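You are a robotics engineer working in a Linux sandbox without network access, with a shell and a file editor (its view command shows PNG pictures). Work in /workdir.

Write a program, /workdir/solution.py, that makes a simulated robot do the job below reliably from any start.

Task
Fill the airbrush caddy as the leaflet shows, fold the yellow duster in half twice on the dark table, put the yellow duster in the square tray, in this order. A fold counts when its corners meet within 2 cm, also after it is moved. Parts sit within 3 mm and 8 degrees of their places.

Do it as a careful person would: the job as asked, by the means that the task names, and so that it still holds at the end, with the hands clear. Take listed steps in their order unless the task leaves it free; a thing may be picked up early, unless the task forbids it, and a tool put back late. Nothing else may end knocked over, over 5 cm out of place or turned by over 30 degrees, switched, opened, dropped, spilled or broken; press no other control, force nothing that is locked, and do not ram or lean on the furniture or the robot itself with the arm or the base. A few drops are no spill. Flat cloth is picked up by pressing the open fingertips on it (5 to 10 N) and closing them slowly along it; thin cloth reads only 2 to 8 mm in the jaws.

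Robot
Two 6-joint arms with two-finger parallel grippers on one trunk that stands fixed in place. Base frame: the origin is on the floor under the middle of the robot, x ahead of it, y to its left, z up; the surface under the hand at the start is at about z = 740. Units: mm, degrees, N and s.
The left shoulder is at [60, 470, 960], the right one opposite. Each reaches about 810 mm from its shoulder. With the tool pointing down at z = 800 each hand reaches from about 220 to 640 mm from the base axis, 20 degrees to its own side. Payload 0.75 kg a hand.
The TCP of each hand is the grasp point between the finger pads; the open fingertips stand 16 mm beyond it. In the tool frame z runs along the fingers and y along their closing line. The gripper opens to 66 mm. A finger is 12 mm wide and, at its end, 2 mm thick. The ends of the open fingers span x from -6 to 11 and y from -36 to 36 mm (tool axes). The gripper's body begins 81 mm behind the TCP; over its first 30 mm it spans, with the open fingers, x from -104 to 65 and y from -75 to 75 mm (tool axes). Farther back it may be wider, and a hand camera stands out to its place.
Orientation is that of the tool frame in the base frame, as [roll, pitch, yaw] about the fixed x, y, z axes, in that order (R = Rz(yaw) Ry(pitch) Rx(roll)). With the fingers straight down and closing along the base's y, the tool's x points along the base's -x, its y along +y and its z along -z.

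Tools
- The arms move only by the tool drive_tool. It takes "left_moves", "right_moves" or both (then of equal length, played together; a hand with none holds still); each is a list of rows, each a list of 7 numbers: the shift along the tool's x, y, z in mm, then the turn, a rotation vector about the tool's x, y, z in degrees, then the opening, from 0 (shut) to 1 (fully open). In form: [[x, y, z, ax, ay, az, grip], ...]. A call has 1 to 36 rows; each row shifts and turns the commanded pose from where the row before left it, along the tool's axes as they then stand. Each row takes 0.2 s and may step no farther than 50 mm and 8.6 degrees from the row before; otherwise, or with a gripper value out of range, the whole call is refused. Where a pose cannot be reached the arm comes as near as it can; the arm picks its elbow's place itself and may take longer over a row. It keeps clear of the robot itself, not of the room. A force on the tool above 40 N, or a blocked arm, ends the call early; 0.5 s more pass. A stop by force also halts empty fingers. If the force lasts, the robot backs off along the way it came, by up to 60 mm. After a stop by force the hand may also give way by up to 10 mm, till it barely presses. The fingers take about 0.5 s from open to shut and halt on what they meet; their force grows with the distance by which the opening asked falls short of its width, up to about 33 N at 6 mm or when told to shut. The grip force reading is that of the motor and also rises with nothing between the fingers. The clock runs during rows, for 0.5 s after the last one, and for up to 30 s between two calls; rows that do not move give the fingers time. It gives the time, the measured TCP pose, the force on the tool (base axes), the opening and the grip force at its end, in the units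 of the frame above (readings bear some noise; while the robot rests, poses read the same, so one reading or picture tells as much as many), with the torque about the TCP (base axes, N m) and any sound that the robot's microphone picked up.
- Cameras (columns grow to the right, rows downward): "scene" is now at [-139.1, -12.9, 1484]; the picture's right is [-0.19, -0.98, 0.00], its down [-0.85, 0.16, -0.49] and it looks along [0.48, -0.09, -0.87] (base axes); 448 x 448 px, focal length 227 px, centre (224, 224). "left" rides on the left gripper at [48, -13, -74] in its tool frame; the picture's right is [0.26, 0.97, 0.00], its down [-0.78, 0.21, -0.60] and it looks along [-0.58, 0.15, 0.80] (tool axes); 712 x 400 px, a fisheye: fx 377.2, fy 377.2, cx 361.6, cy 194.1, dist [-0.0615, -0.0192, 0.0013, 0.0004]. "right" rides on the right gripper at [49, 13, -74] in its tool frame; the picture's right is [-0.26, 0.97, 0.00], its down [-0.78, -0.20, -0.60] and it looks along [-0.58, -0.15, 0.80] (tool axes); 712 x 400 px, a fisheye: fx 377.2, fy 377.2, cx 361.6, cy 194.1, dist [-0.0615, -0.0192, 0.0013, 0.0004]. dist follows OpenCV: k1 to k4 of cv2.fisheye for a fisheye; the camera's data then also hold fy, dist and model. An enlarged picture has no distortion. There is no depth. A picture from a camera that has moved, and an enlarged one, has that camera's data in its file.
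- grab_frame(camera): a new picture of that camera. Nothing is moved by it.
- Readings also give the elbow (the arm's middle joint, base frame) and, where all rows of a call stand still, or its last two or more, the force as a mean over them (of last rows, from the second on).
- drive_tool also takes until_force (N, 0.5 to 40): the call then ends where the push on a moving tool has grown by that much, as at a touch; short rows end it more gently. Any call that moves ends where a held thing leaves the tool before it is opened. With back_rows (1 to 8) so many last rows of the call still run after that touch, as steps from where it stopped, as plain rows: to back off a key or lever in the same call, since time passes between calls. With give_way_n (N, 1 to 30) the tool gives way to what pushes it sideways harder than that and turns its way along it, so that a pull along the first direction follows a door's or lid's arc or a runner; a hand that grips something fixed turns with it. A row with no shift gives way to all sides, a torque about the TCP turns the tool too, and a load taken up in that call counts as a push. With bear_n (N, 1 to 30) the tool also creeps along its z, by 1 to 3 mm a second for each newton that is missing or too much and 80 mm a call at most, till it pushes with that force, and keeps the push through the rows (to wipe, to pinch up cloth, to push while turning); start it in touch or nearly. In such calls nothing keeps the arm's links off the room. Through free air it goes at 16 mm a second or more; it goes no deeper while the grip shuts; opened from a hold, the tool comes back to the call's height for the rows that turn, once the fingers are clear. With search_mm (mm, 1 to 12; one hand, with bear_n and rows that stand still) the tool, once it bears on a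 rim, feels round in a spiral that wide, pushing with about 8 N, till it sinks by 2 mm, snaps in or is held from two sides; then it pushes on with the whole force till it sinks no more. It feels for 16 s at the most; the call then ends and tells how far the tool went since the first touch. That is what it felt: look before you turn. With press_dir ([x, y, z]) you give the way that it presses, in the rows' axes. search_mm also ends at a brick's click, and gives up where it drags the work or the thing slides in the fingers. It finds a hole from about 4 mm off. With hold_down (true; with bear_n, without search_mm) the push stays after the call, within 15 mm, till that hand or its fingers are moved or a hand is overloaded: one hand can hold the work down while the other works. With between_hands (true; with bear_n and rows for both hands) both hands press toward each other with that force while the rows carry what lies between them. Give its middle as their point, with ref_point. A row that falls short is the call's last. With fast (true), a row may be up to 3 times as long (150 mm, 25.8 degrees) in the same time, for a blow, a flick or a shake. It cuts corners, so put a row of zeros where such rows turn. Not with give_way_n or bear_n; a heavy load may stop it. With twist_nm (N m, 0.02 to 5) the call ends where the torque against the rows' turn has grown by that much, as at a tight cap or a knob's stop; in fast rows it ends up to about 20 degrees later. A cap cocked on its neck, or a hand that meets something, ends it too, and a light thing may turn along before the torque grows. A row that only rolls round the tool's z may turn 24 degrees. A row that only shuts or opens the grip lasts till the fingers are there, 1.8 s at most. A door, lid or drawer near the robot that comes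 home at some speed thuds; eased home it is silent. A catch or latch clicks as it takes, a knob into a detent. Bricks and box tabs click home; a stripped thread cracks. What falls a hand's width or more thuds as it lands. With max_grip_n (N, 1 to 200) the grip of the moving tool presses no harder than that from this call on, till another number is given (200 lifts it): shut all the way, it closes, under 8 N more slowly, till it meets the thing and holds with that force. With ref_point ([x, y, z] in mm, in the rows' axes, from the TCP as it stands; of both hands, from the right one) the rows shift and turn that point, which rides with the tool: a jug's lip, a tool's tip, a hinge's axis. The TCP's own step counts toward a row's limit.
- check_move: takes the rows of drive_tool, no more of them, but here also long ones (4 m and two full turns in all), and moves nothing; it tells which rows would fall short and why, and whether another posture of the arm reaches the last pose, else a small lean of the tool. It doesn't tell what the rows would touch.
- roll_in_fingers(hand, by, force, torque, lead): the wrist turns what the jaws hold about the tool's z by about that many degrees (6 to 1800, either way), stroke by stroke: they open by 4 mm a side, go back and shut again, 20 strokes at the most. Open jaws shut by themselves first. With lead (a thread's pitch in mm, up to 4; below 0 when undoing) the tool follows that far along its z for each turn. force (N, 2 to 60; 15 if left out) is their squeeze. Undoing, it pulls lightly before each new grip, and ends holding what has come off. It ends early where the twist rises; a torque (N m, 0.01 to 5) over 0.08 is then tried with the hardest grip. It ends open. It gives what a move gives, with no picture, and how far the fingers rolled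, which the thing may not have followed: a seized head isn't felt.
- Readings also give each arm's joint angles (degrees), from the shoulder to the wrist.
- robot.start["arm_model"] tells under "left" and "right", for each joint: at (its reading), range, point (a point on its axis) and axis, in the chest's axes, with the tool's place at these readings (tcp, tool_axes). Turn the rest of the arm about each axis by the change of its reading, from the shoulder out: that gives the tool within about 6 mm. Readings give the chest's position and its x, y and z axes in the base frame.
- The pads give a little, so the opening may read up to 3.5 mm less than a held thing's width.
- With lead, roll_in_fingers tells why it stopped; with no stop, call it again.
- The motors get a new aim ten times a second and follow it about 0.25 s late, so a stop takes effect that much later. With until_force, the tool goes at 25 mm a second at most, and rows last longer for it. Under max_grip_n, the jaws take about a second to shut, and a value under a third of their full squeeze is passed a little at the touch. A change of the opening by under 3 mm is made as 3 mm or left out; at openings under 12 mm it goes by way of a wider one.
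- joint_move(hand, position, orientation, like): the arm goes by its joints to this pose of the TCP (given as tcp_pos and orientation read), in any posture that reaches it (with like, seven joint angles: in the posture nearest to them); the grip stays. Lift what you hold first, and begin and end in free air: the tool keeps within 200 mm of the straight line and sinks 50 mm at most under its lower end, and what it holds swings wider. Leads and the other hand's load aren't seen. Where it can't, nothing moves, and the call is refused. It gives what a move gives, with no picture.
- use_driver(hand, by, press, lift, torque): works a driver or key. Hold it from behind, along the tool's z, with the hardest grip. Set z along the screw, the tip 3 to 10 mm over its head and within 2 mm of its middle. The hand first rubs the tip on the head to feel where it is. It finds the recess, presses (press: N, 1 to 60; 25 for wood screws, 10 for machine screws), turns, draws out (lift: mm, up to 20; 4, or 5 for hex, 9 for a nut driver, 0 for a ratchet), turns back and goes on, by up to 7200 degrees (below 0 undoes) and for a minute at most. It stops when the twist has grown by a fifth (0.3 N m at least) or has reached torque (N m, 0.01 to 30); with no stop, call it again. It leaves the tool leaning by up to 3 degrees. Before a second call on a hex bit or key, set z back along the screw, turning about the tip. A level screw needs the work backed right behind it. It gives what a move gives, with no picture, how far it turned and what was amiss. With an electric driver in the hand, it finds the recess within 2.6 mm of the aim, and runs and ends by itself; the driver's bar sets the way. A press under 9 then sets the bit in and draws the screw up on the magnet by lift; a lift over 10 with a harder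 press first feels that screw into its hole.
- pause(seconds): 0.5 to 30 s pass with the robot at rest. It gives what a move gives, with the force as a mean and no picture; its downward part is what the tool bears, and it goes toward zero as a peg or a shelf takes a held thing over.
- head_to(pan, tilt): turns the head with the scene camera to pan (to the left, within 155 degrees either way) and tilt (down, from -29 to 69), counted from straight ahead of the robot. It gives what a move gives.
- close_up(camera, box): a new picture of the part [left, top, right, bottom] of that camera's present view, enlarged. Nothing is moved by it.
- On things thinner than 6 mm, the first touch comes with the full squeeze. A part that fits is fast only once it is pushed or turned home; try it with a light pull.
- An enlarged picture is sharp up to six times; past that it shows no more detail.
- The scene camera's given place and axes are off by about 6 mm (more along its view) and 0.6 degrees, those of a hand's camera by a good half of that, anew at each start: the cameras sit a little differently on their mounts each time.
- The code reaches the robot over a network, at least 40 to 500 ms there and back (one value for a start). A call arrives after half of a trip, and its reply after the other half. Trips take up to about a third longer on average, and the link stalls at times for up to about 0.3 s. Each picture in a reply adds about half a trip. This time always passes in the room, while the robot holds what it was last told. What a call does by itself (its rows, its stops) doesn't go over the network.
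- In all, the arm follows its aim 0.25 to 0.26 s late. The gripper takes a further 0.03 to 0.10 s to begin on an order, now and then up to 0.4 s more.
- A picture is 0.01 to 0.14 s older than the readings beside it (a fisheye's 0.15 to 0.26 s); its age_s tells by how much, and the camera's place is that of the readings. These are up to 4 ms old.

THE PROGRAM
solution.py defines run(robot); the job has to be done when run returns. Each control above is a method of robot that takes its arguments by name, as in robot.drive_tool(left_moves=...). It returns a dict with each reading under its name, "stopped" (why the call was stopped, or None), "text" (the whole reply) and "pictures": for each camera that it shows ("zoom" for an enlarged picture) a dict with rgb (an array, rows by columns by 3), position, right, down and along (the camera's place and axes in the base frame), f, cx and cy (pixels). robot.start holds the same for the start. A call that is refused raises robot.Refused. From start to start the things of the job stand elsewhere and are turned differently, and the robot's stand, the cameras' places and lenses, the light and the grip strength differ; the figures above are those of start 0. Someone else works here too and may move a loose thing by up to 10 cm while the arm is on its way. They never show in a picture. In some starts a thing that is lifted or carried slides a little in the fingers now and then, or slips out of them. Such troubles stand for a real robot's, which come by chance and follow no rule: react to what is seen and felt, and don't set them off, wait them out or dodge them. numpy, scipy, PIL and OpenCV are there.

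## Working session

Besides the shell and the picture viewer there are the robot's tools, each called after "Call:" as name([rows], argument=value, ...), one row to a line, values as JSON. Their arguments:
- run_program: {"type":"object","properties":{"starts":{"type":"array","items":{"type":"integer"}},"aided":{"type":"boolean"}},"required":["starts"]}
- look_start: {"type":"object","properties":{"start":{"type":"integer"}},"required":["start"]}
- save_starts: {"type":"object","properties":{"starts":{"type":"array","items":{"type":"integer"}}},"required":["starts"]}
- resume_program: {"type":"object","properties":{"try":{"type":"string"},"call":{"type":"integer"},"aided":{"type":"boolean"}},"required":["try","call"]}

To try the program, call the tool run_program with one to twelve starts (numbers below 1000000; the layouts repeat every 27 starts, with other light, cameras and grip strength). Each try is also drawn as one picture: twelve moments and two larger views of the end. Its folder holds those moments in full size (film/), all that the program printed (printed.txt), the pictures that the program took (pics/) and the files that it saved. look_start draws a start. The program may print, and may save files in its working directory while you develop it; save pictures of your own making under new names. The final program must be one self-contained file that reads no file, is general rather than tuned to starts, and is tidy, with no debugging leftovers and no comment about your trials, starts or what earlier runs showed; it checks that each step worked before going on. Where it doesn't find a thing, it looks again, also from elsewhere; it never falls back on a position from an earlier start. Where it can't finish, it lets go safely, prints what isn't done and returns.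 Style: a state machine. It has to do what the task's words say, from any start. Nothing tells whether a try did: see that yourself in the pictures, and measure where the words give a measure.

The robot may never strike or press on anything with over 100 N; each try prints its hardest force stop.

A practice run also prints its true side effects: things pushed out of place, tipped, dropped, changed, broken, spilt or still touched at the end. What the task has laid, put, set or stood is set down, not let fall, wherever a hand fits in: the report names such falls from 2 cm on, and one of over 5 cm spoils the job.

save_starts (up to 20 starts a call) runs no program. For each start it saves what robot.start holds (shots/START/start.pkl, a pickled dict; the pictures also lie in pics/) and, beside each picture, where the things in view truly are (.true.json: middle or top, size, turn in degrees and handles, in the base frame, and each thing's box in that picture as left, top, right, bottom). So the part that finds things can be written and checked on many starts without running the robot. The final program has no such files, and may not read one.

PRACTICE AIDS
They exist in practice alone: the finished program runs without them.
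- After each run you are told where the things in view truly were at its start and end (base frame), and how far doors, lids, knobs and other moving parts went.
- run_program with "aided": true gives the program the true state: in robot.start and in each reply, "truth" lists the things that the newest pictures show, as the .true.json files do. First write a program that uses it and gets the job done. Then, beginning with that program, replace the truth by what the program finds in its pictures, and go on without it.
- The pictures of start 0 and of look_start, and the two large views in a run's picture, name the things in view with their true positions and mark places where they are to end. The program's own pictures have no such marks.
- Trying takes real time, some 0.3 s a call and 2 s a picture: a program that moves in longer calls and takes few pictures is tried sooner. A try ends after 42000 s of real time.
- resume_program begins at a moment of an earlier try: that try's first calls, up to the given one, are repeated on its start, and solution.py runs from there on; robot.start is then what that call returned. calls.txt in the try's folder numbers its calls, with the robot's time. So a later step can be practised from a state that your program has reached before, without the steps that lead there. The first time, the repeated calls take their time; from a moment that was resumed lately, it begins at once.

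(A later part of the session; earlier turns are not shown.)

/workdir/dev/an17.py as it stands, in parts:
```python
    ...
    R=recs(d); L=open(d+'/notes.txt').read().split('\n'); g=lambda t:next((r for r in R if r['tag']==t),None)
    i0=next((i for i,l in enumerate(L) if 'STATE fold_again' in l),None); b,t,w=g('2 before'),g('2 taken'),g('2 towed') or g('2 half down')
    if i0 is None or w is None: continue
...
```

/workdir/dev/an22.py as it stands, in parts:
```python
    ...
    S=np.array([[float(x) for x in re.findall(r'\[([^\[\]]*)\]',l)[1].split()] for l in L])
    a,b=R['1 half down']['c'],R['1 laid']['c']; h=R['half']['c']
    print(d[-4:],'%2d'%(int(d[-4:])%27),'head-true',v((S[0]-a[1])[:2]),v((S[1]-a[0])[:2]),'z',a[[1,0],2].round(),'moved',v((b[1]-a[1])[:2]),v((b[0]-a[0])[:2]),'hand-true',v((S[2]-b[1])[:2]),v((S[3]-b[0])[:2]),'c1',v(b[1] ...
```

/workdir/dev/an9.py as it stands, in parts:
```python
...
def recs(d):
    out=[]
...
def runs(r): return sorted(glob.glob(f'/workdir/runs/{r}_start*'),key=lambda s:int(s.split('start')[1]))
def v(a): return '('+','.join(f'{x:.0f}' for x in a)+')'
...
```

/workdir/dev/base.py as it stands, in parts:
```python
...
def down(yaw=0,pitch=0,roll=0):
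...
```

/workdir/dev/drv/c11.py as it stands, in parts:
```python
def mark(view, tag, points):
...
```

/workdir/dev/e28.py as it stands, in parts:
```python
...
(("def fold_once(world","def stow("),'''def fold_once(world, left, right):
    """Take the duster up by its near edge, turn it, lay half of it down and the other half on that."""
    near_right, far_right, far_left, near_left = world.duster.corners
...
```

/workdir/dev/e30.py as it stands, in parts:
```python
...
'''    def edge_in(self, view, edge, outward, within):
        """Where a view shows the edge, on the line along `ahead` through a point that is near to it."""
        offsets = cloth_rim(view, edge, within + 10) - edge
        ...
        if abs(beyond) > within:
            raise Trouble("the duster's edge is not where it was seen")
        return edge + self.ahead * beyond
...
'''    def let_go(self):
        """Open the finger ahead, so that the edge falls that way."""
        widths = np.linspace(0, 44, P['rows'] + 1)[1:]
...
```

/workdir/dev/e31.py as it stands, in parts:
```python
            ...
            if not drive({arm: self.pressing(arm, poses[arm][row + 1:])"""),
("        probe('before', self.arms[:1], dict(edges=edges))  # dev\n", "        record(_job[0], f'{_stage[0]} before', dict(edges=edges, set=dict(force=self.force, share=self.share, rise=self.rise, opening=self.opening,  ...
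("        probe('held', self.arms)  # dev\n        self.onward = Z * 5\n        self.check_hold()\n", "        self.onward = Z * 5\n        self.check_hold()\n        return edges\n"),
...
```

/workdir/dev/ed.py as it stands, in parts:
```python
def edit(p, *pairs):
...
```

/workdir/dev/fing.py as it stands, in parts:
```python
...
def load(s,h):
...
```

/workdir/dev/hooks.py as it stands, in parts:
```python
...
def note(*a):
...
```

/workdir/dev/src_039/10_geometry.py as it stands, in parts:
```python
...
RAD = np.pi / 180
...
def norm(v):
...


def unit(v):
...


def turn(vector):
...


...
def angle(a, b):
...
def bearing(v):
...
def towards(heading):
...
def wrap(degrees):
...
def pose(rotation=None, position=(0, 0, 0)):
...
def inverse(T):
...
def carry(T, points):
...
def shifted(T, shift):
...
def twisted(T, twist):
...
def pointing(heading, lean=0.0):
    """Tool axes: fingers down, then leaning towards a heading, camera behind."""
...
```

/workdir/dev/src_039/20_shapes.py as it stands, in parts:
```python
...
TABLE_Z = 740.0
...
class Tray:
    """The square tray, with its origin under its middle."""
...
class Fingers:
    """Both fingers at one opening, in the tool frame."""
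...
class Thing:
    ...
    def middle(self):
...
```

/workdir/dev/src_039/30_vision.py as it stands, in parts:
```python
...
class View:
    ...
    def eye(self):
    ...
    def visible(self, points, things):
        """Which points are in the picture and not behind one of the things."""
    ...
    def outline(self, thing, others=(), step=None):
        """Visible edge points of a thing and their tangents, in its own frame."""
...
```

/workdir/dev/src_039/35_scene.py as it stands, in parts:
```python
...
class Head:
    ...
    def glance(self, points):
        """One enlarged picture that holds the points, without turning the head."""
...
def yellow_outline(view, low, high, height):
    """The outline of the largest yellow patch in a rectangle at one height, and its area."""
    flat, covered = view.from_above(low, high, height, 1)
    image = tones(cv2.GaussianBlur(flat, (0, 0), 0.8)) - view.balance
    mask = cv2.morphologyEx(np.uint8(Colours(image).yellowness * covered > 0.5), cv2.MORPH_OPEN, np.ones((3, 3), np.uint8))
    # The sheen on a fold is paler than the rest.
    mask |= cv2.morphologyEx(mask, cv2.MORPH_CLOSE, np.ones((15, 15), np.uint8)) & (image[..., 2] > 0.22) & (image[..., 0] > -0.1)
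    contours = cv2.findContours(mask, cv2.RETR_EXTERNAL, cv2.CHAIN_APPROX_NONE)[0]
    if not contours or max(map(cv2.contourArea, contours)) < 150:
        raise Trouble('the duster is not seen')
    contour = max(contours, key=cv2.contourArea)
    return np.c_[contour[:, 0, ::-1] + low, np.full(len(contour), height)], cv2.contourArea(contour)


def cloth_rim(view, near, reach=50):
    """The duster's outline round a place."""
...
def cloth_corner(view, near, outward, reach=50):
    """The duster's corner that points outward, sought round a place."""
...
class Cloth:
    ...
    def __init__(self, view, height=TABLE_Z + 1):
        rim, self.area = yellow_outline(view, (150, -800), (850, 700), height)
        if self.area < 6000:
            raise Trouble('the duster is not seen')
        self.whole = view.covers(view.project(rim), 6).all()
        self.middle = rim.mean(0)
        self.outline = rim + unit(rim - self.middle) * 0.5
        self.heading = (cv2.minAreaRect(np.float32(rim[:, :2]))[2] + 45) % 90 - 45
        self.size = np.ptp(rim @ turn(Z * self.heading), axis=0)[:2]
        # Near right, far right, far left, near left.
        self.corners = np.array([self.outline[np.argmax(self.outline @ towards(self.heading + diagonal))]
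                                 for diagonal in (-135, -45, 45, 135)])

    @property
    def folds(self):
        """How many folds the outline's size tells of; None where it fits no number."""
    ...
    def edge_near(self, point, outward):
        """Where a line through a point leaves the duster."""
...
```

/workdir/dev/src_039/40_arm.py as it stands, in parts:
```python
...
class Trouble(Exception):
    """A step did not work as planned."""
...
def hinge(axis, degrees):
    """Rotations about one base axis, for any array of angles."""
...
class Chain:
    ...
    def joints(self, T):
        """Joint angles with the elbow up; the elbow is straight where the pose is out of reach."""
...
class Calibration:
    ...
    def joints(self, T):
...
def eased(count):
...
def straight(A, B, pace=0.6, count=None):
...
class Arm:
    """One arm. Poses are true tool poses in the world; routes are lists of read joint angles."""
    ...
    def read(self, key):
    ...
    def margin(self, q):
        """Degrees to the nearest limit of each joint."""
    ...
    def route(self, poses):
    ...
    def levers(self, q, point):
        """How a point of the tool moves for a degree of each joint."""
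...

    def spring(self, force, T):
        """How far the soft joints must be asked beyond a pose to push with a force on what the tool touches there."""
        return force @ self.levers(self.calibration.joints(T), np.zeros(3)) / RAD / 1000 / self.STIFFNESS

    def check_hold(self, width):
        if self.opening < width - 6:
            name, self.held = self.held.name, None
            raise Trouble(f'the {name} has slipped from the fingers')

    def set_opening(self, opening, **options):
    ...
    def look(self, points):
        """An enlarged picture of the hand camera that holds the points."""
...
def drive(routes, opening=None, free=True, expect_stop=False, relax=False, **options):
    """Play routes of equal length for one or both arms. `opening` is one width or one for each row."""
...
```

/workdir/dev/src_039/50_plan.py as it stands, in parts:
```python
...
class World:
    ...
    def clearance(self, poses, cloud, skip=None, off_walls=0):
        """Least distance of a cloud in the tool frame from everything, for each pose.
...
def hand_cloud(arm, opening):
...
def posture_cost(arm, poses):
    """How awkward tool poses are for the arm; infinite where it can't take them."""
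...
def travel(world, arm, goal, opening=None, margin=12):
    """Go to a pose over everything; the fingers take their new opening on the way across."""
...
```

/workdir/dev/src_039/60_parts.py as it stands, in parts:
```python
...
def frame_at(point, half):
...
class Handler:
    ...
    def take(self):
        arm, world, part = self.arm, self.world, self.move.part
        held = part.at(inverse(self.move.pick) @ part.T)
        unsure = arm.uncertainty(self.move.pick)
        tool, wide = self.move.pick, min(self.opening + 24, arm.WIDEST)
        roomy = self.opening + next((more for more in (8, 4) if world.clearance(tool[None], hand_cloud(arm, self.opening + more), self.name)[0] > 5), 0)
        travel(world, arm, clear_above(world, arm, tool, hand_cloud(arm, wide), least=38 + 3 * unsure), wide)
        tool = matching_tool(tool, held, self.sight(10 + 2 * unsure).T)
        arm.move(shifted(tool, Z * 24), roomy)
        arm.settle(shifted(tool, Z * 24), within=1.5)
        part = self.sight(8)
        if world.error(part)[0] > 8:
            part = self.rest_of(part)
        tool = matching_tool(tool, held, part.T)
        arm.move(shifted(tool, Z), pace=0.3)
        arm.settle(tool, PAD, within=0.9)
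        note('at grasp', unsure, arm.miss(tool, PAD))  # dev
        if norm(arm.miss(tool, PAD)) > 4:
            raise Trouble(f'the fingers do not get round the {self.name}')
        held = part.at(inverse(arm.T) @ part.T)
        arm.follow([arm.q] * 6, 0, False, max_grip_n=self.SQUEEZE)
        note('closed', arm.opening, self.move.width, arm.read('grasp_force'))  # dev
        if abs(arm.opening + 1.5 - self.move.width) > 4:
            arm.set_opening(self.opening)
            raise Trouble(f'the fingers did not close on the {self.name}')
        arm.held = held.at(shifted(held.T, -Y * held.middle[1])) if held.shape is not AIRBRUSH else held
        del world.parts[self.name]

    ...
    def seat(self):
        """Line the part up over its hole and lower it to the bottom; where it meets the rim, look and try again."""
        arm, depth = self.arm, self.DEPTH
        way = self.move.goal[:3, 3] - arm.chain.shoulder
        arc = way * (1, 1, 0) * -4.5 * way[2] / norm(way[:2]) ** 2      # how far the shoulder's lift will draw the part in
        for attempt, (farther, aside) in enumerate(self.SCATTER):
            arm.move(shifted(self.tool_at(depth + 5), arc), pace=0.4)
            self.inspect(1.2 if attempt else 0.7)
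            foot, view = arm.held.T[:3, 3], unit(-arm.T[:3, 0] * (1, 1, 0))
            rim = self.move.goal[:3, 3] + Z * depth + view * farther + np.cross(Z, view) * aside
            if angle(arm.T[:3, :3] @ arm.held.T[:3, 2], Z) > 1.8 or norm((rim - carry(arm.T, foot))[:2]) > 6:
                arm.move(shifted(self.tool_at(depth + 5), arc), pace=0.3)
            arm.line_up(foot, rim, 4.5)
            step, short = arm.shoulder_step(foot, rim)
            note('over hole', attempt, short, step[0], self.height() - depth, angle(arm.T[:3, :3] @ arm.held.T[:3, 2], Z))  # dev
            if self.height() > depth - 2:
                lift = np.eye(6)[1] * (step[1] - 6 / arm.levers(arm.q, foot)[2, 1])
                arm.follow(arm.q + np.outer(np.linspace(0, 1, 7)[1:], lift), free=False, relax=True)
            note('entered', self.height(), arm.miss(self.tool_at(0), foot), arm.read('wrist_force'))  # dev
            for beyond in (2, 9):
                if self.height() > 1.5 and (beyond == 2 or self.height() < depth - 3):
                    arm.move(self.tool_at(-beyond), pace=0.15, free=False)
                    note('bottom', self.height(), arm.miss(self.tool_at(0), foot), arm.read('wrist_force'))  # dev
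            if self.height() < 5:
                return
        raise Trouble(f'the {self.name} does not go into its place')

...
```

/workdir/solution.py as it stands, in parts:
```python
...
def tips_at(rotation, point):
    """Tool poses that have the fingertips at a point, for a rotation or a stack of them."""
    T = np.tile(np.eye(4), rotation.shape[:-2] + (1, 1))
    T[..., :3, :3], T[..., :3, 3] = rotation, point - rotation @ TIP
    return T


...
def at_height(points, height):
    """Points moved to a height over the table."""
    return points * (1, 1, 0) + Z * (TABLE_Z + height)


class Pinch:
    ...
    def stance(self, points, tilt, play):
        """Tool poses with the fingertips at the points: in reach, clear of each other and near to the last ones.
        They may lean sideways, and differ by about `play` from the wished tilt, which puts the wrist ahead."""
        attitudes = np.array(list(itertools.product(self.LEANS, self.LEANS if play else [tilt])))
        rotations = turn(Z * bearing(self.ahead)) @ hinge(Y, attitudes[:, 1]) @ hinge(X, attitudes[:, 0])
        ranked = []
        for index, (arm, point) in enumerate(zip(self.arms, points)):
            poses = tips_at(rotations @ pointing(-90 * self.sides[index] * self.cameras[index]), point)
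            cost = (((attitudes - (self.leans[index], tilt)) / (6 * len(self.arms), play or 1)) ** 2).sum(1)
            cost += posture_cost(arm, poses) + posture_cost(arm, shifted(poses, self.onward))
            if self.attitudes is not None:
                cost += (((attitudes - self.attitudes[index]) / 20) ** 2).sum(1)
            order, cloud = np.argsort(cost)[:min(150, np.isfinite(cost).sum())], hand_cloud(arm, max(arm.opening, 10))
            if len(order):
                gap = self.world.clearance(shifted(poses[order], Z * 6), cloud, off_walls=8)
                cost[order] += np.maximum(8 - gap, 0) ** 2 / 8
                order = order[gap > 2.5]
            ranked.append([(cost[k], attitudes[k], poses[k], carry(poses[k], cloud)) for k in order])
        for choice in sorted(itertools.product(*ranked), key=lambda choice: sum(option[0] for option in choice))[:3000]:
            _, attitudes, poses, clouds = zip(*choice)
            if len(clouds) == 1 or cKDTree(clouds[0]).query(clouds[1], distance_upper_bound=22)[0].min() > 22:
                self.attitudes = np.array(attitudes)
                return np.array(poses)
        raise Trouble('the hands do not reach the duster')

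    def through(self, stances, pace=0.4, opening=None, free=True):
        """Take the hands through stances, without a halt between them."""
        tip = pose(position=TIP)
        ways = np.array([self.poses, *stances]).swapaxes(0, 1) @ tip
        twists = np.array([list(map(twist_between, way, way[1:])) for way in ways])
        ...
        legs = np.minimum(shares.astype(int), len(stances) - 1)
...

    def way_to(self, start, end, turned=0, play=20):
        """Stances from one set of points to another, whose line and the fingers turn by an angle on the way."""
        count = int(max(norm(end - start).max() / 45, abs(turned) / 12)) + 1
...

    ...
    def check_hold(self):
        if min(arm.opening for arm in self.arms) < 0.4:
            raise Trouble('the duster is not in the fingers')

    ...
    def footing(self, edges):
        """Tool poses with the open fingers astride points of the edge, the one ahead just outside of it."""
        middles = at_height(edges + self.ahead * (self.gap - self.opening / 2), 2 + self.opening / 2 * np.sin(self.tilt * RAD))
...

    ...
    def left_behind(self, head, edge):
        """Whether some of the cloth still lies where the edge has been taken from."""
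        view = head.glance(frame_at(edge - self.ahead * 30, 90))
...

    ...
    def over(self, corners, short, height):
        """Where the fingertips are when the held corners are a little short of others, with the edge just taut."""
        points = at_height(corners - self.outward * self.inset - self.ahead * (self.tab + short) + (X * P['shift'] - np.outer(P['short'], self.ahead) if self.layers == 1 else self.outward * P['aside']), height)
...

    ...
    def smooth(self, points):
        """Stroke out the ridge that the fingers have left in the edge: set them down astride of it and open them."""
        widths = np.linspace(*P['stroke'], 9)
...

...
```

View /workdir/dev/a.png

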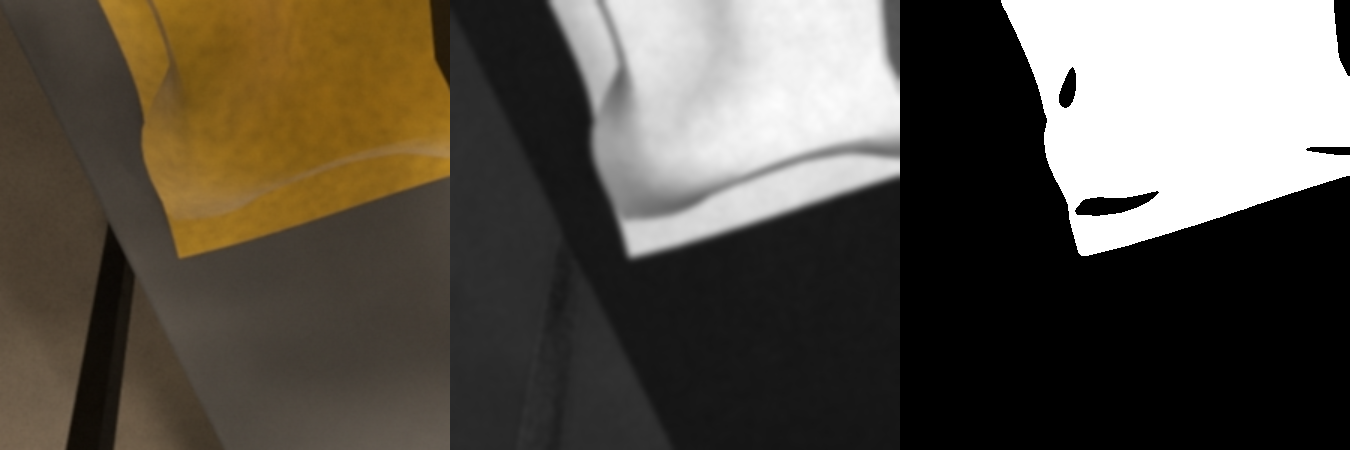

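```bash
cd /workdir/dev; cp -r ../src src_040; cat > ../src/70_cloth.py <<'EOF'


# ------------------------------------------------------ handling the duster

TIP = np.array([3.5, 0, Fingers.TIP])       # the middle of the fingertips

# How an edge is held. The fingers are set down `opening` apart and press with `force`, the one behind higher by
# `rise` (open, nearly shut); they shut with `push` against the drag. The edge falls `tab` ahead of them as they open.
Hold = namedtuple('Hold', 'layers opening rise force push tab')
SINGLE, DOUBLE, FOURFOLD = Hold(1, 35, (1.2, 0), 3, 0, 26), Hold(2, 48, (1.6, 1), 4, 2, 31), Hold(4, 44, (3.2, 2), 4, 2, 35)
def probe(*a): pass  # dev
record, seen, _job, _stage = probe, probe, [0], ['']  # dev


def tips_at(rotation, point):
    """Tool poses that have the fingertips at a point, for a rotation or a stack of them."""
    T = np.tile(np.eye(4), rotation.shape[:-2] + (1, 1))
    T[..., :3, :3], T[..., :3, 3] = rotation, point - rotation @ TIP
    return T


def tips(arm):
    return carry(arm.T, TIP)


def at_height(points, height):
    """Points moved to a height over the table."""
    return points * (1, 1, 0) + Z * (TABLE_Z + height)


class Pinch:
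    """One or two hands that hold an edge of the duster, `inset` from its corners. Their fingers close along `ahead`,
    the way that the edge faces. `sides` tells for each hand whether it is to the left (1) or to the right (-1) of
    that, and `cameras` whether its camera is on its outer (1) or inner side (-1). Points are rows, one for each hand."""
    LEANS = np.arange(-48, 49, 4.0)
    GAP, STEEPEST = 5, 14

    def __init__(self, world, hold, sides, cameras, leans, ahead, inset=0):
        self.world, self.hold, self.arms, self.sides = world, hold, list(sides), np.array(list(sides.values()))
        self.cameras, self.leans, self.ahead, self.inset = cameras, np.array(leans, float), ahead, inset
        self.attitudes, self.span = None, 0
        self.onward = Z * 35        # how much farther the hands have to be able to go from a stance

    @property
    def tilt(self):
        return np.arctan2(self.hold.rise[0], self.hold.opening) / RAD

    @property
    def across(self):
        return np.cross(Z, self.ahead)

    @property
    def outward(self):
        return np.outer(self.sides, self.across)

    @property
    def poses(self):
        return np.array([arm.T for arm in self.arms])

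    @property
    def points(self):
        return np.array([tips(arm) for arm in self.arms])

    def stance(self, points, tilt, play):
        """Tool poses with the fingertips at the points: in reach, clear of each other and near to the last ones.
        They may lean sideways, and differ by about `play` from the wished tilt, which puts the wrist ahead."""
        attitudes = np.array(list(itertools.product(self.LEANS, self.LEANS if play else [tilt])))
        rotations = turn(Z * bearing(self.ahead)) @ hinge(Y, attitudes[:, 1]) @ hinge(X, attitudes[:, 0])
        ranked = []
        for index, (arm, point) in enumerate(zip(self.arms, points)):
            poses = tips_at(rotations @ pointing(-90 * self.sides[index] * self.cameras[index]), point)
            cost = (((attitudes - (self.leans[index], tilt)) / (6 * len(self.arms), play or 1)) ** 2).sum(1)
            cost += posture_cost(arm, poses) + posture_cost(arm, shifted(poses, self.onward))
            if self.attitudes is not None:
                cost += (((attitudes - self.attitudes[index]) / 20) ** 2).sum(1)
            order, cloud = np.argsort(cost)[:min(150, np.isfinite(cost).sum())], hand_cloud(arm, max(arm.opening, 10))
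            if len(order):
                gap = self.world.clearance(shifted(poses[order], Z * 6), cloud, off_walls=8)
                cost[order] += np.maximum(8 - gap, 0) ** 2 / 8
                order = order[gap > 2.5]
            ranked.append([(cost[k], attitudes[k], poses[k], carry(poses[k], cloud)) for k in order])
        for choice in sorted(itertools.product(*ranked), key=lambda choice: sum(option[0] for option in choice))[:3000]:
            _, attitudes, poses, clouds = zip(*choice)
            if len(clouds) == 1 or cKDTree(clouds[0]).query(clouds[1], distance_upper_bound=22)[0].min() > 22:
                self.attitudes = np.array(attitudes)
                return np.array(poses)
        raise Trouble('the hands do not reach the duster')

    def through(self, stances, pace=0.4, opening=None, free=True):
        """Take the hands through stances, without a halt between them."""
        tip = pose(position=TIP)
        ways = np.array([self.poses, *stances]).swapaxes(0, 1) @ tip
        twists = np.array([list(map(twist_between, way, way[1:])) for way in ways])
        marks = np.r_[0, np.cumsum(np.maximum(norm(twists[..., :3]) / 45, norm(twists[..., 3:]) / 8).max(0) + 0.01)]
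        shares = np.interp(eased(int(2 + 1.5 * marks[-1] / pace)) * marks[-1], marks, np.arange(len(marks)))
        legs = np.minimum(shares.astype(int), len(stances) - 1)
        routes = [[twisted(way[leg], twist[leg] * (share - leg)) for leg, share in zip(legs, shares)] for way, twist in zip(ways, twists)]
        drive({arm: arm.route(route @ inverse(tip)) for arm, route in zip(self.arms, routes)}, opening, free)
        note('through', self.attitudes.ravel(), *[np.r_[tips(arm) - way[-1, :3, 3], arm.opening] for arm, way in zip(self.arms, ways)])  # dev

    def way_to(self, start, end, turned=0, play=20):
        """Stances from one set of points to another, whose line and the fingers turn by an angle on the way."""
        count = int(max(norm(end - start).max() / 45, abs(turned) / 12)) + 1
        stances, spokes = [], start - start.mean(0)
        rest = end - start.mean(0) - spokes @ turn(Z * turned).T
        for share in np.arange(1, count + 1) / count:
            self.ahead = turn(Z * turned / count) @ self.ahead
            stances.append(self.stance(start.mean(0) + spokes @ turn(Z * turned * share).T + rest * share, 0, play))
        return stances

    def go(self, *waypoints, turned=0, play=20, pace=0.4):
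        """Carry the edge through sets of points; on the last leg the fingers turn by an angle."""
        stops = [self.points, *waypoints]
        self.through([stance for start, end in zip(stops, waypoints)
                      for stance in self.way_to(start, end, turned * (end is waypoints[-1]), play)], pace)
        self.check_hold()

    def settle(self, points, within=2):
        settle(dict(zip(self.arms, points)), TIP, within, 2, 1)

    def check_hold(self):
        if min(arm.opening for arm in self.arms) < 0.4:
            raise Trouble('the duster is not in the fingers')

    def standing(self, T, point, opening):
        """A tool pose, shifted so that the fingertip ahead stands with its inner edge at a point."""
        side = np.sign(T[:3, 1] @ self.ahead)
        T = tips_at(T[:3, :3], point - T[:3, 1] * side * opening / 2)
        sole = carry(T, [(x, side * (opening / 2 + y), Fingers.TIP) for x in (-2, 9) for y in (0, 2)])
        return shifted(T, Z * (point[2] - sole[:, 2].min()))

    def footing(self, edges):
        """Tool poses with the open fingers astride points of the edge, the one ahead just outside of it."""
        opening = self.hold.opening
        middles = at_height(edges + self.ahead * (self.GAP - opening / 2), 2 + self.hold.rise[0] / 2)
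        return np.array([self.standing(T, at_height(edge + self.ahead * self.GAP, 0), opening)
                         for T, edge in zip(self.stance(middles, self.tilt, 0), edges)])

    def edge_in(self, view, edge, within):
        """Where a view shows the edge, on the line along `ahead` through a point that is near to it."""
        offsets = cloth_rim(view, edge, within + 10) - edge
        beyond = (offsets @ self.ahead)[abs(offsets @ self.across) < 9].max(initial=-99)
        if abs(beyond) > within:
            raise Trouble("the duster's edge is not where it was seen")
        return edge + self.ahead * beyond

    def edge_seen(self, arm, edge, outward):
        """Where exactly to take the edge, as the hand camera sees it and, if that is in its view, the corner."""
        edge = at_height(edge, self.hold.layers)
        view, corner = arm.look(frame_at(edge + outward * self.inset / 2, 35 + self.inset / 2)), edge + outward * self.inset
        before = edge  # dev
        if self.inset and view.visible(corner + np.outer((0, 4, 8), self.ahead + outward), []).all():
            corner = cloth_corner(view, corner, self.ahead + outward, 22)
            edge = edge + outward * ((corner - edge) @ outward - self.inset)
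        edge = self.edge_in(view, edge, 30)
        mark(view, 'edge', [before, edge, edge + outward * self.inset]); note('edge', arm.name, edge - before)  # dev
        return edge

    def take(self, corners):
        """Pinch the edge and lift it a little. Gives the points at which it was taken."""
        edges = corners - self.outward * self.inset
        footing = self.footing(edges)
        for arm, T in zip(self.arms, shifted(footing, -footing[:, :3, 2] * 40)):
            travel(self.world, arm, T, arm.WIDEST)
        edges = np.array([self.edge_seen(*each) for each in zip(self.arms, edges, self.outward)])
        over = shifted(self.footing(edges), Z * (8 + self.hold.layers))
        self.through([shifted(over, Z)], 0.3, self.hold.opening)
        for arm, T in zip(self.arms, over):
            arm.settle(T, TIP, tries=0)
        self.settle((over @ np.r_[TIP, 1])[:, :3], 1.2)
        self.leans, self.span = self.attitudes[:, 0], norm(edges[0] - edges[-1])
        record(_job[0], f'{_stage[0]} before', dict(edges=edges, set=dict(lean=self.leans[0])))  # dev
        self.scoop(at_height(edges + self.ahead * self.GAP, 0))
        self.through([shifted(self.poses, Z * 20)], 0.15, 0, False)
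        self.onward = Z * 5
        self.check_hold()
        return edges

    def press(self, poses, force):
        """Set the fingertips down at poses and press them on."""
        drive({arm: np.vstack([arm.route(straight(arm.T, T, count=3)), arm.pushing([T], -Z * force)])
               for arm, T in zip(self.arms, poses)}, free=False, max_grip_n=200)
        note('press', *[np.r_[tips(arm) - carry(T, TIP), arm.read('wrist_force')] for arm, T in zip(self.arms, poses)])  # dev

    def shutting(self, arm, start, widths):
        """The poses of a hand whose finger ahead goes the whole way while the jaws shut. It tilts so that both
        fingertips stay down, as far as the arm's joints allow."""
        rises = np.interp(widths, (12, self.hold.opening), self.hold.rise[::-1])
        tilts = np.clip(np.arctan2(rises, np.maximum(widths, 1)) / RAD, self.tilt, self.STEEPEST) - self.tilt
        for most in np.linspace(tilts[-1], 0, 6):
            poses = np.array([self.standing(pose(turn(self.across * min(tilt, most))) @ arm.T,
                                            start - self.ahead * (self.hold.opening - max(width, 3)), width)
                              for width, tilt in zip(widths, tilts)])
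            if arm.margin(arm.calibration.joints(poses)).min(0)[[1, 2, 4]].min() > 7:
                break
        note('tilts', self.tilt, most, arm.calibration.joints(poses)[[0, -1]].round().ravel())  # dev
        return poses

    def scoop(self, starts):
        """Press the fingertips down and close them slowly, so that the one ahead raises the edge."""
        hold, row = self.hold, 0
        widths = np.r_[np.linspace(hold.opening, 0, int(hold.opening / 3.3) + 1), 0, 0]
        ways = np.array([self.shutting(arm, start, widths) for arm, start in zip(self.arms, starts)])
        for _ in range(3):
            self.press(ways[:, row], hold.force)
            routes = {arm: arm.pushing(way[row + 1:], -Z * hold.force - self.ahead * hold.push) for arm, way in zip(self.arms, ways)}
            if not drive(routes, widths[row + 1:], free=False, expect_stop=True):
                break
            row = min(np.argmax(widths < min(arm.opening for arm in self.arms) + 1), len(widths) - 2)
        note('closed', *[np.r_[tips(arm) - carry(way[-1], TIP), arm.read('wrist_force'), arm.opening, arm.read('grasp_force')] for arm, way in zip(self.arms, ways)])  # dev

    def left_behind(self, head, edge):
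        """Whether some of the cloth still lies where the edge has been taken from."""
        view = head.glance(frame_at(edge - self.ahead * 30, 90))
        offsets = cloth_rim(view, edge, 120) - edge
        inward = -(offsets @ self.ahead)[abs(offsets @ self.outward[0] - 25) < 22].max(initial=-120)
        mark(view, 'under', [edge, edge - self.ahead * inward]); note('under', inward); record(_job[0], '2 taken', dict(under=inward))  # dev
        return inward < 55

    def corners_near(self, corners):
        """The corners that lie ahead, as far as the hand cameras show them. One on the outer side of its hand
        sees only the edge next to the corner."""
        corners = corners.copy()
        for index, (arm, outward, camera) in enumerate(zip(self.arms, self.outward, self.cameras)):
            spot = corners[index] - outward * 70 * (camera > 0)
            view = arm.look(frame_at(spot, 35))
            before = corners[index].copy()  # dev
            with suppress(Trouble):
                corners[index] += (self.edge_in(view, spot, 22) if camera > 0 else cloth_corner(view, spot, self.ahead + outward, 25)) - spot
            mark(view, 'corner', [spot, spot + corners[index] - before]); note('corner', arm.name, corners[index], corners[index] - before)  # dev
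        return corners

    def over(self, corners, short, height):
        """Where the fingertips are when the held corners are a little short of others, with the edge just taut."""
        points = at_height(corners - self.outward * self.inset - self.ahead * (self.hold.tab + short), height)
        return points.mean(0) + unit(points - points.mean(0)) * (self.span + 4) / 2

    def lay_on(self, corners, radius, lead, drop, allowance):
        """Bring the held corners over the ones that lie ahead and let them go from the height `drop`.
        The layers do not slide on each other, so where the corners end is decided on the way down: the hands
        keep `lead` ahead of a slope of 45 degrees, and are off by `allowance` for the way that the corners fall.
        Gives the points at which the fingers opened."""
        thickness, tab = 4 * self.hold.layers, self.hold.tab
        self.go(self.over(corners + allowance, radius - tab, radius - tab + 2),
                self.over(corners + allowance, 90 - lead, thickness + 85), play=12, pace=0.3)
        corners = self.corners_near(corners)
        if len(self.arms) > 1:
            self.ahead = unit(np.cross(self.sides @ corners, Z))
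        self.onward = self.ahead * 24 + Z * 10
        for height in (66, 40):
            goals = self.over(corners + allowance, height - lead, thickness + height)
            self.go(goals, play=8, pace=0.12)
            if height > 50:
                self.settle(goals)
        goals = self.over(corners + allowance, 4.5, thickness + drop)
        self.go(goals + Z * 3 - self.ahead * 2, play=8, pace=0.15)
        self.settle(goals)
        probe('laid', self.arms, dict(corners=corners, goals=goals, attitudes=self.attitudes))  # dev
        self.let_go()
        return goals

    def let_go(self):
        """Open the finger ahead, so that the edge falls that way."""
        widths = np.linspace(0, 44, 4)[1:]
        along = Z * abs(self.poses[:, 2:3, 1]) + self.ahead * 0.6
        ways = [np.array([shifted(T, way * (width - 4) / 2) for width in widths]) for T, way in zip(self.poses, along)]
        drive({arm: arm.route(way) for arm, way in zip(self.arms, ways)}, widths, False)
        self.onward = Z * 5
        self.through([shifted(self.poses, Z * 18)], 0.2)

    def smooth(self, points):
        """Stroke out the ridge that the fingers have left in the edge: set them down astride of it and open them."""
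        widths, points = np.linspace(43, Arm.WIDEST, 8), at_height(points, 3)
        record(_job[0], '2 left')  # dev
        self.through(self.way_to(self.points, at_height(points, 45), 90, play=6), opening=widths[0])
        poses = np.array([self.standing(T, point + self.ahead * widths[0] / 2, widths[0])
                          for T, point in zip(self.stance(points, 0, 0), points)])
        self.through([shifted(poses, Z * 9)], 0.2)
        self.press(poses, 2)
        drive({arm: arm.pushing([T] * len(widths), -Z * 2) for arm, T in zip(self.arms, poses)}, widths, False)
        self.through([shifted(self.poses, Z * 22)], 0.2)

    def leave(self):
        up = self.points + Z * 30
        aside = up + Z * 30 + [Y * 70 * arm.side for arm in self.arms]
        self.through(self.way_to(self.points, up, play=8) + self.way_to(up, aside, play=8))


def trailing_corners(head, edge, ahead, width, height):
    """The right and the left corner of an edge that has been laid down, as far as the scene camera shows them."""
    view = head.glance(frame_at(at_height(edge, 0), width / 2 + 50))
    outwards = np.outer((-1, 1), np.cross(Z, ahead))
    corners = at_height(edge + outwards * width / 2, height)
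    for index, outward in enumerate(outwards):
        before = corners[index].copy()  # dev
        with suppress(Trouble):
            corners[index] = cloth_corner(view, corners[index], ahead + outward, 55)
        mark(view, 'corner', [before, corners[index]]); note('corner', 'head', corners[index], corners[index] - before)  # dev
    return corners


def fold_once(world, head, left, right):
    """Take the duster up by its near edge, turn it, lay half of it down and the other half on that."""
    duster, hang = world.duster, 238
    length, width = norm(duster.span), duster.width
    pinch = Pinch(world, SINGLE, {left: -1, right: 1}, (1, -1), (20, 4), unit(duster.span), 44)
    pinch.take(duster.corners[[3, 0]])

    edge = np.array([max(world.table_edge + 12 + width / 2, 422),
                     np.clip(-160, world.tray.middle[1] + 141, world.board_edge - 8 - length / 2), 0])
    spokes, turned = np.outer((-1, 1), X) * pinch.span / 2, wrap(-90 - bearing(pinch.ahead))
    high = at_height(edge - Y * 15, length)
    pinch.go(at_height(pinch.points, 110), high - X * 40 + Y * 60 + spokes @ turn(-Z * turned).T, high + spokes, turned=turned)
    way = [(5, hang), (45, hang - 22), (57, hang - 32), (length / 2 + 8, hang - length / 2 + 6)]
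    pinch.go(*[at_height(edge + Y * behind + spokes, height) for behind, height in way], pace=0.3)
    record(_job[0], '1 half down')  # dev
    pinch.lay_on(trailing_corners(head, edge, -Y, width, 1), length / 2, lead=16, drop=20, allowance=np.array([(3, 15, 0), (3, 3, 0)]))
    pinch.leave()


def take_both_layers(pinch, head, corner):
    """Take the end of the halved duster; put it back and try again where the lower layer stays down."""
    for _ in range(4):
        edge, = pinch.take(corner[None])
        pinch.go(at_height(edge - pinch.ahead * 76, 60)[None], play=8, pace=0.25)
        if not pinch.left_behind(head, edge):
            return edge
        pinch.go(at_height(edge - pinch.ahead * pinch.hold.tab, 18)[None], play=8, pace=0.25)
        pinch.let_go()
        corner = edge + pinch.outward[0] * pinch.inset
    raise Trouble('only one layer of the duster comes into the fingers')


def fold_again(world, head, right):
    """Take the halved duster up by the middle of its near end, draw it out flat over the table's edge, and lay the
    held half on the other."""
    duster, hang, towing = world.duster, 243, 100
    length = norm(duster.span)
    pinch = Pinch(world, DOUBLE, {right: 1}, (-1,), (-4,), unit(duster.span), 56)
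    y = max(take_both_layers(pinch, head, duster.corners[0])[1], world.tray.middle[1] + 215)

    before, edge = np.array([[world.table_edge - 42, y, 0]]), np.array([[max(world.table_edge + 35, 335), y, 0]])
    pinch.go(at_height(pinch.points, 130), at_height(before, length + 15), turned=wrap(180 - bearing(pinch.ahead)), pace=0.35)
    pinch.go(at_height(before, towing), at_height(edge + X * (hang + 48 - towing), towing), pace=0.3)
    record(_job[0], '2 towed')  # dev
    pinch.go(at_height(edge + X * (length / 2 + 8), hang - length / 2 + 6), pace=0.3)
    record(_job[0], '2 half down')  # dev
    crease, corner = trailing_corners(head, edge[0] + X * 15, -X, duster.width, 3)
    pinch.ahead = towards(180 + np.clip(bearing(corner - crease) + 90, -14, 5))
    laid = pinch.lay_on(corner[None], length / 2, lead=24, drop=16, allowance=np.array([5, 2, 0]))
    pinch.smooth(laid + pinch.ahead * 15)
    pinch.leave()


def stow(world, right):
    """Take the folded duster by its last fold, swing it round and draw it into the tray."""
    tray, duster = world.tray, world.duster
    pinch = Pinch(world, FOURFOLD, {right: -1}, (1,), (0,), -unit(duster.span))
    pinch.take(duster.edge_near(duster.corners.mean(0), pinch.ahead)[None])
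    turned = (bearing(tray.T[:3, 0]) - bearing(pinch.ahead) + 45) % 90 - 135
    radius, ahead = norm(duster.span) / 2 - FOURFOLD.tab + 4, pinch.ahead
    for third in (1, 2, 3):
        spoke = turn(Z * turned * third / 3) @ ahead * (radius + 12 + 10 * third)
        pinch.go(at_height(duster.middle + spoke, 24 + 6 * third)[None], turned=turned / 3, pace=0.25)
    goal = at_height(tray.middle + pinch.ahead * radius, Tray.FLOOR + 16)[None]
    pinch.go(at_height(goal - pinch.ahead * 40, 42), pace=0.3)
    pinch.go(goal, play=12, pace=0.25)
    record(_job[0], '3 laid')  # dev
    pinch.let_go()
    pinch.leave()
EOF
python - <<'EOF'
from ed import edit
edit('40_arm.py',(("    def spring(self, force, T):","    def check_hold"),'''    def spring(self, force, T):
        """How far the soft joints must be asked beyond a pose to push with a force on what the tool touches there."""
        return force @ self.levers(self.calibration.joints(T), np.zeros(3)) / RAD / 1000 / self.STIFFNESS

    def pushing(self, poses, force):
        """A route along poses at which the tool touches something, pushing on it with a force."""
        return self.route(np.array(poses)) + self.spring(force, poses[-1])

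'''))
edit('35_scene.py',("""    mask |= cv2.morphologyEx(mask, cv2.MORPH_CLOSE, np.ones((15, 15), np.uint8)) & (image[..., 2] > 0.22) & (image[..., 0] > -0.1)
""","""    pale = (image[..., 2] > 0.22) & (image[..., 0] > -0.1)
    mask |= cv2.morphologyEx(mask, cv2.MORPH_CLOSE, np.ones((15, 15), np.uint8)) & pale
    mask |= cv2.morphologyEx(mask, cv2.MORPH_CLOSE, np.ones((7, 7), np.uint8)) & (image[..., 2] > 0.22)
"""),
("    # The sheen on a fold is paler than the rest.","    # The sheen on a fold and the line of a hem are less yellow than the rest."),
("""                                 for diagonal in (-135, -45, 45, 135)])
""","""                                 for diagonal in (-135, -45, 45, 135)])
        self.span = (1, -1, -1, 1) @ self.corners / 2       # from the far edge to the near one
        self.width = norm(self.corners[3] - self.corners[0])
"""))
EOF
grep -n 'spring(' ../src/*.py; head -30 ../src/10_geometry.py
```

```text
../src/40_arm.py:281:    def spring(self, force, T):
../src/40_arm.py:287:        return self.route(np.array(poses)) + self.spring(force, poses[-1])
"""Fill the airbrush caddy, fold the duster twice and lay it in the tray.

Units are mm and degrees. A pose is a 4x4 matrix. A twist is a shift and a
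rotation vector, in world axes, about the origin of the pose it applies to.
The world is the robot's base frame as the levelled scene camera sees it.
"""
import itertools
import re
from collections import Counter
from contextlib import suppress

import cv2
import numpy as np
from scipy.linalg import block_diag
from scipy.ndimage import uniform_filter1d
from scipy.spatial import cKDTree
from scipy.spatial.transform import Rotation

cv2.setNumThreads(1)

X, Y, Z = np.eye(3)
RAD = np.pi / 180


# ---------------------------------------------------------------- geometry

def norm(v):
    return np.linalg.norm(v, axis=-1)
```

```bash
cd /workdir/dev; python - <<'EOF'
from ed import edit
edit('10_geometry.py',("import Counter","import Counter, namedtuple"))
edit('40_arm.py',(("    def spring(self, force, T):","    def check_hold"),'''    def pushing(self, poses, force):
        """A route that asks the soft joints so far beyond poses that the tool pushes with a force on what it touches."""
        route = self.route(np.array(poses))
        return route + force @ self.levers(route[-1], np.zeros(3)) / RAD / 1000 / self.STIFFNESS

'''))
edit('70_cloth.py',("if arm.margin(arm.calibration.joints(poses)).min(0)[[1, 2, 4]].min() > 7:","if (arm.margin(arm.calibration.joints(poses)) > (0, 0.5, 1, 0, 7, 0)).all():"),("lead=24","lead=21"))
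EOF
cat hooks.py | head -80; cat > an23.py <<'EOF'
from an9 import *
import glob,cv2
G={}; exec(''.join(open(f).read() for f in sorted(glob.glob('/workdir/src/*.py')))+'\ndef note(*a): pass',G)
def gaps(cl):
    o=np.int32(np.round(cl.outline[:,:2]*4)); out=[]
    D=cv2.convexityDefects(o,np.sort(cv2.convexHull(o,returnPoints=False),axis=0))
    for a,b,_,dep in D[:,0]:
        ch=np.linalg.norm(o[a]-o[b])/4; dep=dep/256/4
        if dep>0.18*ch and ch>8: out.append((round(ch),round(dep),int(np.argmin(np.linalg.norm(cl.corners[:,:2]-(o[a]+o[b])/8,axis=1)))))
    return out
for pat in sys.argv[1].split(','):
  for d in runs(pat):
    R={r['tag']:r for r in recs(d)}; o=''
    for tag in ('half','quarter','stowed'):
        fs=sorted(glob.glob(d+f'/{tag}_*.pkl'))
        if not fs or tag not in R: continue
        s=pickle.load(open(fs[-1],'rb')); vw=G['View'](s['rgb'],s['f'],s['centre'],s['T']); vw.balance=s['balance']; cl=G['Cloth'](vw); c=R[tag]['c']
        try: g=gaps(cl)
        except Exception as e: g='ERR'
        t=max(np.linalg.norm(c[2]-c[1]),np.linalg.norm(c[3]-c[0])) if tag=='half' else np.linalg.norm(c[:,None]-c,axis=-1).max()
        o+=f" | {tag[0]} {t:.0f} {v(cl.size)} {cl.area/cl.size.prod():.2f} {g}"
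    print(d[-4:],o)
EOF
python an23.py 038,039,040
```

```text
# ======================================================== dev hooks
import pickle, time, os
np.set_printoptions(linewidth=200, suppress=True, precision=2)
_LOG = []
_state = {'n': 0, 'calls': 0, 'pics': 0, 't': 0}
def note(*a):
    with open('notes.txt', 'a') as f:
        print(f"[{_state['calls']} {_state['t']:.0f}s]", *[np.round(x, 2) if isinstance(x, (np.ndarray, float, list)) else x for x in a], file=f)
def _overlay(view, thing, T, others, tag):
    im = (255 * (view.rgb[:, :, ::-1] / 255) ** .75).astype('u1').copy()
    for TT, col in ((thing.T, (255, 255, 0)), (T, (255, 0, 255))):
        p, _ = view.outline(thing.at(TT), others)
        for u, v in view.project(carry(TT, p))[::1 if TT is T else 3] - .5: cv2.circle(im, (int(u * 16), int(v * 16)), 18, col, -1, cv2.LINE_AA, 4)
    _state['n'] += 1; os.makedirs('ov', exist_ok=True); name = f"{_state['calls']:03d}_{_state['n']:03d}"
    cv2.putText(im, name + ' ' + tag, (5, 22), 0, .7, (0, 255, 0), 2); cv2.imwrite(f'ov/{name}.jpg', im)
_search = search
def search(thing, view, doubt, others=()):
    f = _search(thing, view, doubt, others)
    note('  search', thing.name, twist_between(thing.T, f.T), round(f.found, 2), f.count)
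    _overlay(view, thing, f.T, others, f'{thing.name} {f.found:.2f}')
    return f
_call = Link.call
def _logged(self, control, **k):
    r = _call(self, control, **k); _state['calls'] += 1; _state['t'] = r.get('time_s', _state['t'])
    if r.get('stopped'): note('STOPPED', r['stopped'])
    if control == 'drive_tool': [note('TEXT', l[:200]) for l in r['text'].split('\n') if any(w in l for w in ('reach', 'heard', 'sound'))]
    with open('calls.pkl', 'ab') as f: pickle.dump((control, k, dict(r)), f)
    return r
Link.call = _logged
def truth_things(reply):
    t = reply.get('truth') or []
    return {x['name']: x for x in (t['things'] if isinstance(t, dict) else t)}

_find = Finder.find
def _find_logged(self, names):
    t0 = time.process_time(); found = _find(self, names); v = self.view
    _state['n'] += 1; name = f"{_state['calls']:03d}_{_state['n']:03d}"; os.makedirs('ov', exist_ok=True)
    pickle.dump(dict(rgb=v.rgb, f=v.f, centre=v.centre, T=v.T, balance=v.balance, hand=v.hand and (v.hand.shape.half * 2 - 1, v.hand.T), caddy=self.world.caddy.T,
                     parts={n: p.T for n, p in self.world.parts.items()}, names=names), open(f'ov/{name}.pkl', 'wb'))
    im = (255 * (v.rgb[:, :, ::-1] / 255) ** .75).astype('u1').copy()
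    for t in found.values():
        for u, w in v.project(carry(t.T, v.outline(t)[0])) - .5: cv2.circle(im, (int(u * 16), int(w * 16)), 14, (255, 0, 255), -1, cv2.LINE_AA, 4)
        rival = max([m for m, o in self.all if o.name == t.name and (norm(o.middle - t.middle) > 8 or angle(o.T[:3, 2], t.T[:3, 2]) > 30)] + [0])
        if len(names) < 3 or not t.plain or t.merit < .9 or rival > t.merit - .1:
            note('  found', t.name, t.middle, t.T[:3, 2], round(t.merit, 2), np.array(t.why), 'rival', round(rival, 2))
    cv2.putText(im, name + ' find', (5, 22), 0, .7, (0, 255, 0), 2); cv2.imwrite(f'ov/{name}.jpg', im)
    note('FIND', len(found), 'of', len(names), str([n for n in names if n not in found]), round(time.process_time() - t0), 's')
    return found
Finder.find = _find_logged
def _freeze(o):
    for k in ('AIRBRUSH', 'CADDY', 'BOARD', 'TRAY'):
        if o is globals()[k]: return ('@', k)
    for k in KIT:
        if o is KIT[k][0]: return ('@kit', k)
    if isinstance(o, (Link, Planner)): return ('@' + type(o).__name__,)
    if globals().get(type(o).__name__) is type(o) and hasattr(o, '__dict__') and not isinstance(o, dict): return ('@obj', type(o).__name__, _freeze(o.__dict__))
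    if type(o) is dict: return {k: _freeze(v) for k, v in o.items()}
    if type(o) is list: return [_freeze(v) for v in o]
    return o
def _thaw(o, link):
    if type(o) is tuple and o and isinstance(o[0], str) and o[0][0] == '@':
        if o[0] == '@': return globals()[o[1]]
        if o[0] == '@kit': return KIT[o[1]][0]
        if o[0] == '@Link': return link
        if o[0] == '@Planner': return None
        x = object.__new__(globals()[o[1]]); x.__dict__.update(_thaw(o[2], link)); return x
    if type(o) is dict: return {k: _thaw(v, link) for k, v in o.items()}
    if type(o) is list: return [_thaw(v, link) for v in o]
    return o
def save_job(job, tag):
    os.makedirs('jobs', exist_ok=True); pickle.dump((_freeze(job), dict(_state)), open(f"jobs/{_state['calls']}.pkl", 'wb')); note('STATE', tag)
def load_job(robot, path):
    frozen, state = pickle.load(open(path, 'rb')); link = Link(robot); job = _thaw(frozen, link); _state.update(state)
    job.world.__dict__.pop('floors', 0); job.world.set_caddy(job.world.caddy.T); job.planner = Planner(job.world, job.arms); return job
5205  | h 10 (268,129) 0.90 [] | q 10 (145,133) 0.89 [(25, 6, 3)]
5237  | h 10 (267,126) 0.90 [] | q 33 (148,143) 0.88 [(25, 11, 0)]
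5256  | h 9 (269,127) 0.91 [] | q 30 (143,139) 0.86 [(32, 7, 0), (36, 8, 3)]
5291  | h 8 (269,127) 0.91 [] | q 10 (144,138) 0.87 [(27, 6, 3)]
5310  | h 10 (267,131) 0.92 [] | q 16 (140,126) 0.89 []
5340  | h 9 (268,130) 0.90 [] | q 11 (139,142) 0.87 [(11, 2, 0), (26, 7, 3)]
5364  | h 13 (271,132) 0.90 [] | q 14 (139,130) 0.91 []
5394  | h 6 (271,129) 0.92 [] | q 30 (145,144) 0.89 [(30, 12, 0)]
5426  | h 13 (269,133) 0.90 [] | q 16 (145,137) 0.88 [(31, 8, 3)]
5448  | h 12 (267,132) 0.91 [] | q 18 (146,132) 0.89 [(23, 6, 3)]
5480  | h 8 (270,129) 0.89 [(10, 3, 3)] | q 22 (146,112) 0.85 [(10, 2, 0)]
5499  | h 10 (267,129) 0.92 [] | q 20 (139,129) 0.89 [(11, 2, 0)]
5529  | h 14 (269,134) 0.90 [] | q 15 (143,135) 0.91 [(23, 7, 3)] | s 19 (137,144) 0.88 [(9, 3, 2), (15, 4, 3)]
5561  | h 9 (269,128) 0.91 [] | q 15 (138,133) 0.91 [(12, 4, 2), (16, 4, 3)] | s 14 (140,139) 0.91 []
5562  | h 14 (267,135) 0.90 [] | q 10 (136,133) 0.93 [] | s 27 (146,140) 0.88 [(21, 5, 2), (23, 7, 3)]
5596  | h 10 (267,128) 0.92 [] | q 19 (139,131) 0.92 [(15, 4, 3)] | s 14 (141,138) 0.90 []
5635  | h 9 (267,127) 0.90 [] | q 10 (143,134) 0.90 [(11, 2, 0), (22, 6, 3)] | s 17 (145,138) 0.91 []
5655  | h 12 (268,131) 0.90 [(11, 2, 1)] | q 15 (140,131) 0.93 [] | s 26 (146,141) 0.88 []
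5695  | h 14 (268,135) 0.90 [] | q 20 (138,138) 0.88 [(18, 4, 3)] | s 19 (141,139) 0.90 []
5702  | h 14 (268,133) 0.91 [] | q 13 (143,133) 0.91 [(20, 5, 3)] | s 13 (140,134) 0.93 []
5742  | h 17 (270,135) 0.90 [] | q 13 (139,132) 0.92 [(16, 4, 3)] | s 14 (142,137) 0.90 []
5772  | h 15 (269,134) 0.89 [] | q 12 (142,132) 0.92 [(16, 5, 3)] | s 21 (140,143) 0.90 []
5804  | h 10 (269,129) 0.90 [] | q 12 (141,136) 0.90 [(13, 3, 0), (24, 5, 3)] | s 17 (141,136) 0.91 [(19, 5, 2)]
5823  | h 12 (268,133) 0.91 [] | q 23 (140,132) 0.93 [(15, 4, 2)] | s 20 (144,139) 0.92 [(9, 2, 2)]
5853  | h 11 (267,130) 0.92 [] | q 13 (144,133) 0.90 [(16, 5, 3)] | s 11 (141,135) 0.93 []
5885  | h 7 (270,124) 0.90 [] | q 26 (145,140) 0.90 [(26, 9, 0)]
5904  | h 13 (269,134) 0.90 [] | q 15 (142,132) 0.91 [(16, 5, 3)]
5917  | h 16 (268,135) 0.90 [] | q 13 (143,132) 0.92 [(16, 5, 3)] | s 7 (141,134) 0.92 []
5949  | h 12 (267,131) 0.92 [] | q 16 (142,133) 0.93 [(19, 6, 3)] | s 18 (140,138) 0.90 []
5978  | h 14 (270,133) 0.91 [(22, 4, 1)] | q 13 (140,134) 0.92 [(15, 4, 3)]
6010  | h 12 (269,133) 0.90 [] | q 28 (144,142) 0.87 [(20, 9, 0), (37, 9, 3)] | s 26 (149,142) 0.84 [(31, 7, 2), (24, 11, 3)]
6040  | h 13 (272,128) 0.90 [] | q 28 (147,140) 0.91 [(28, 12, 0)]
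6068  | h 11 (266,129) 0.92 [] | q 13 (145,132) 0.90 [(20, 6, 3)] | s 14 (137,137) 0.92 []
6099  | h 17 (269,134) 0.90 [] | q 13 (148,133) 0.88 [(27, 8, 3)] | s 14 (137,137) 0.90 []
6105  | h 12 (267,130) 0.93 [] | q 34 (148,132) 0.88 [(28, 7, 3)] | s 27 (140,141) 0.88 [(23, 7, 2), (27, 8, 3)]
6135  | h 11 (267,129) 0.92 [] | q 14 (143,134) 0.89 [(22, 7, 3)] | s 17 (140,141) 0.88 [(21, 5, 2), (16, 3, 3)]
```

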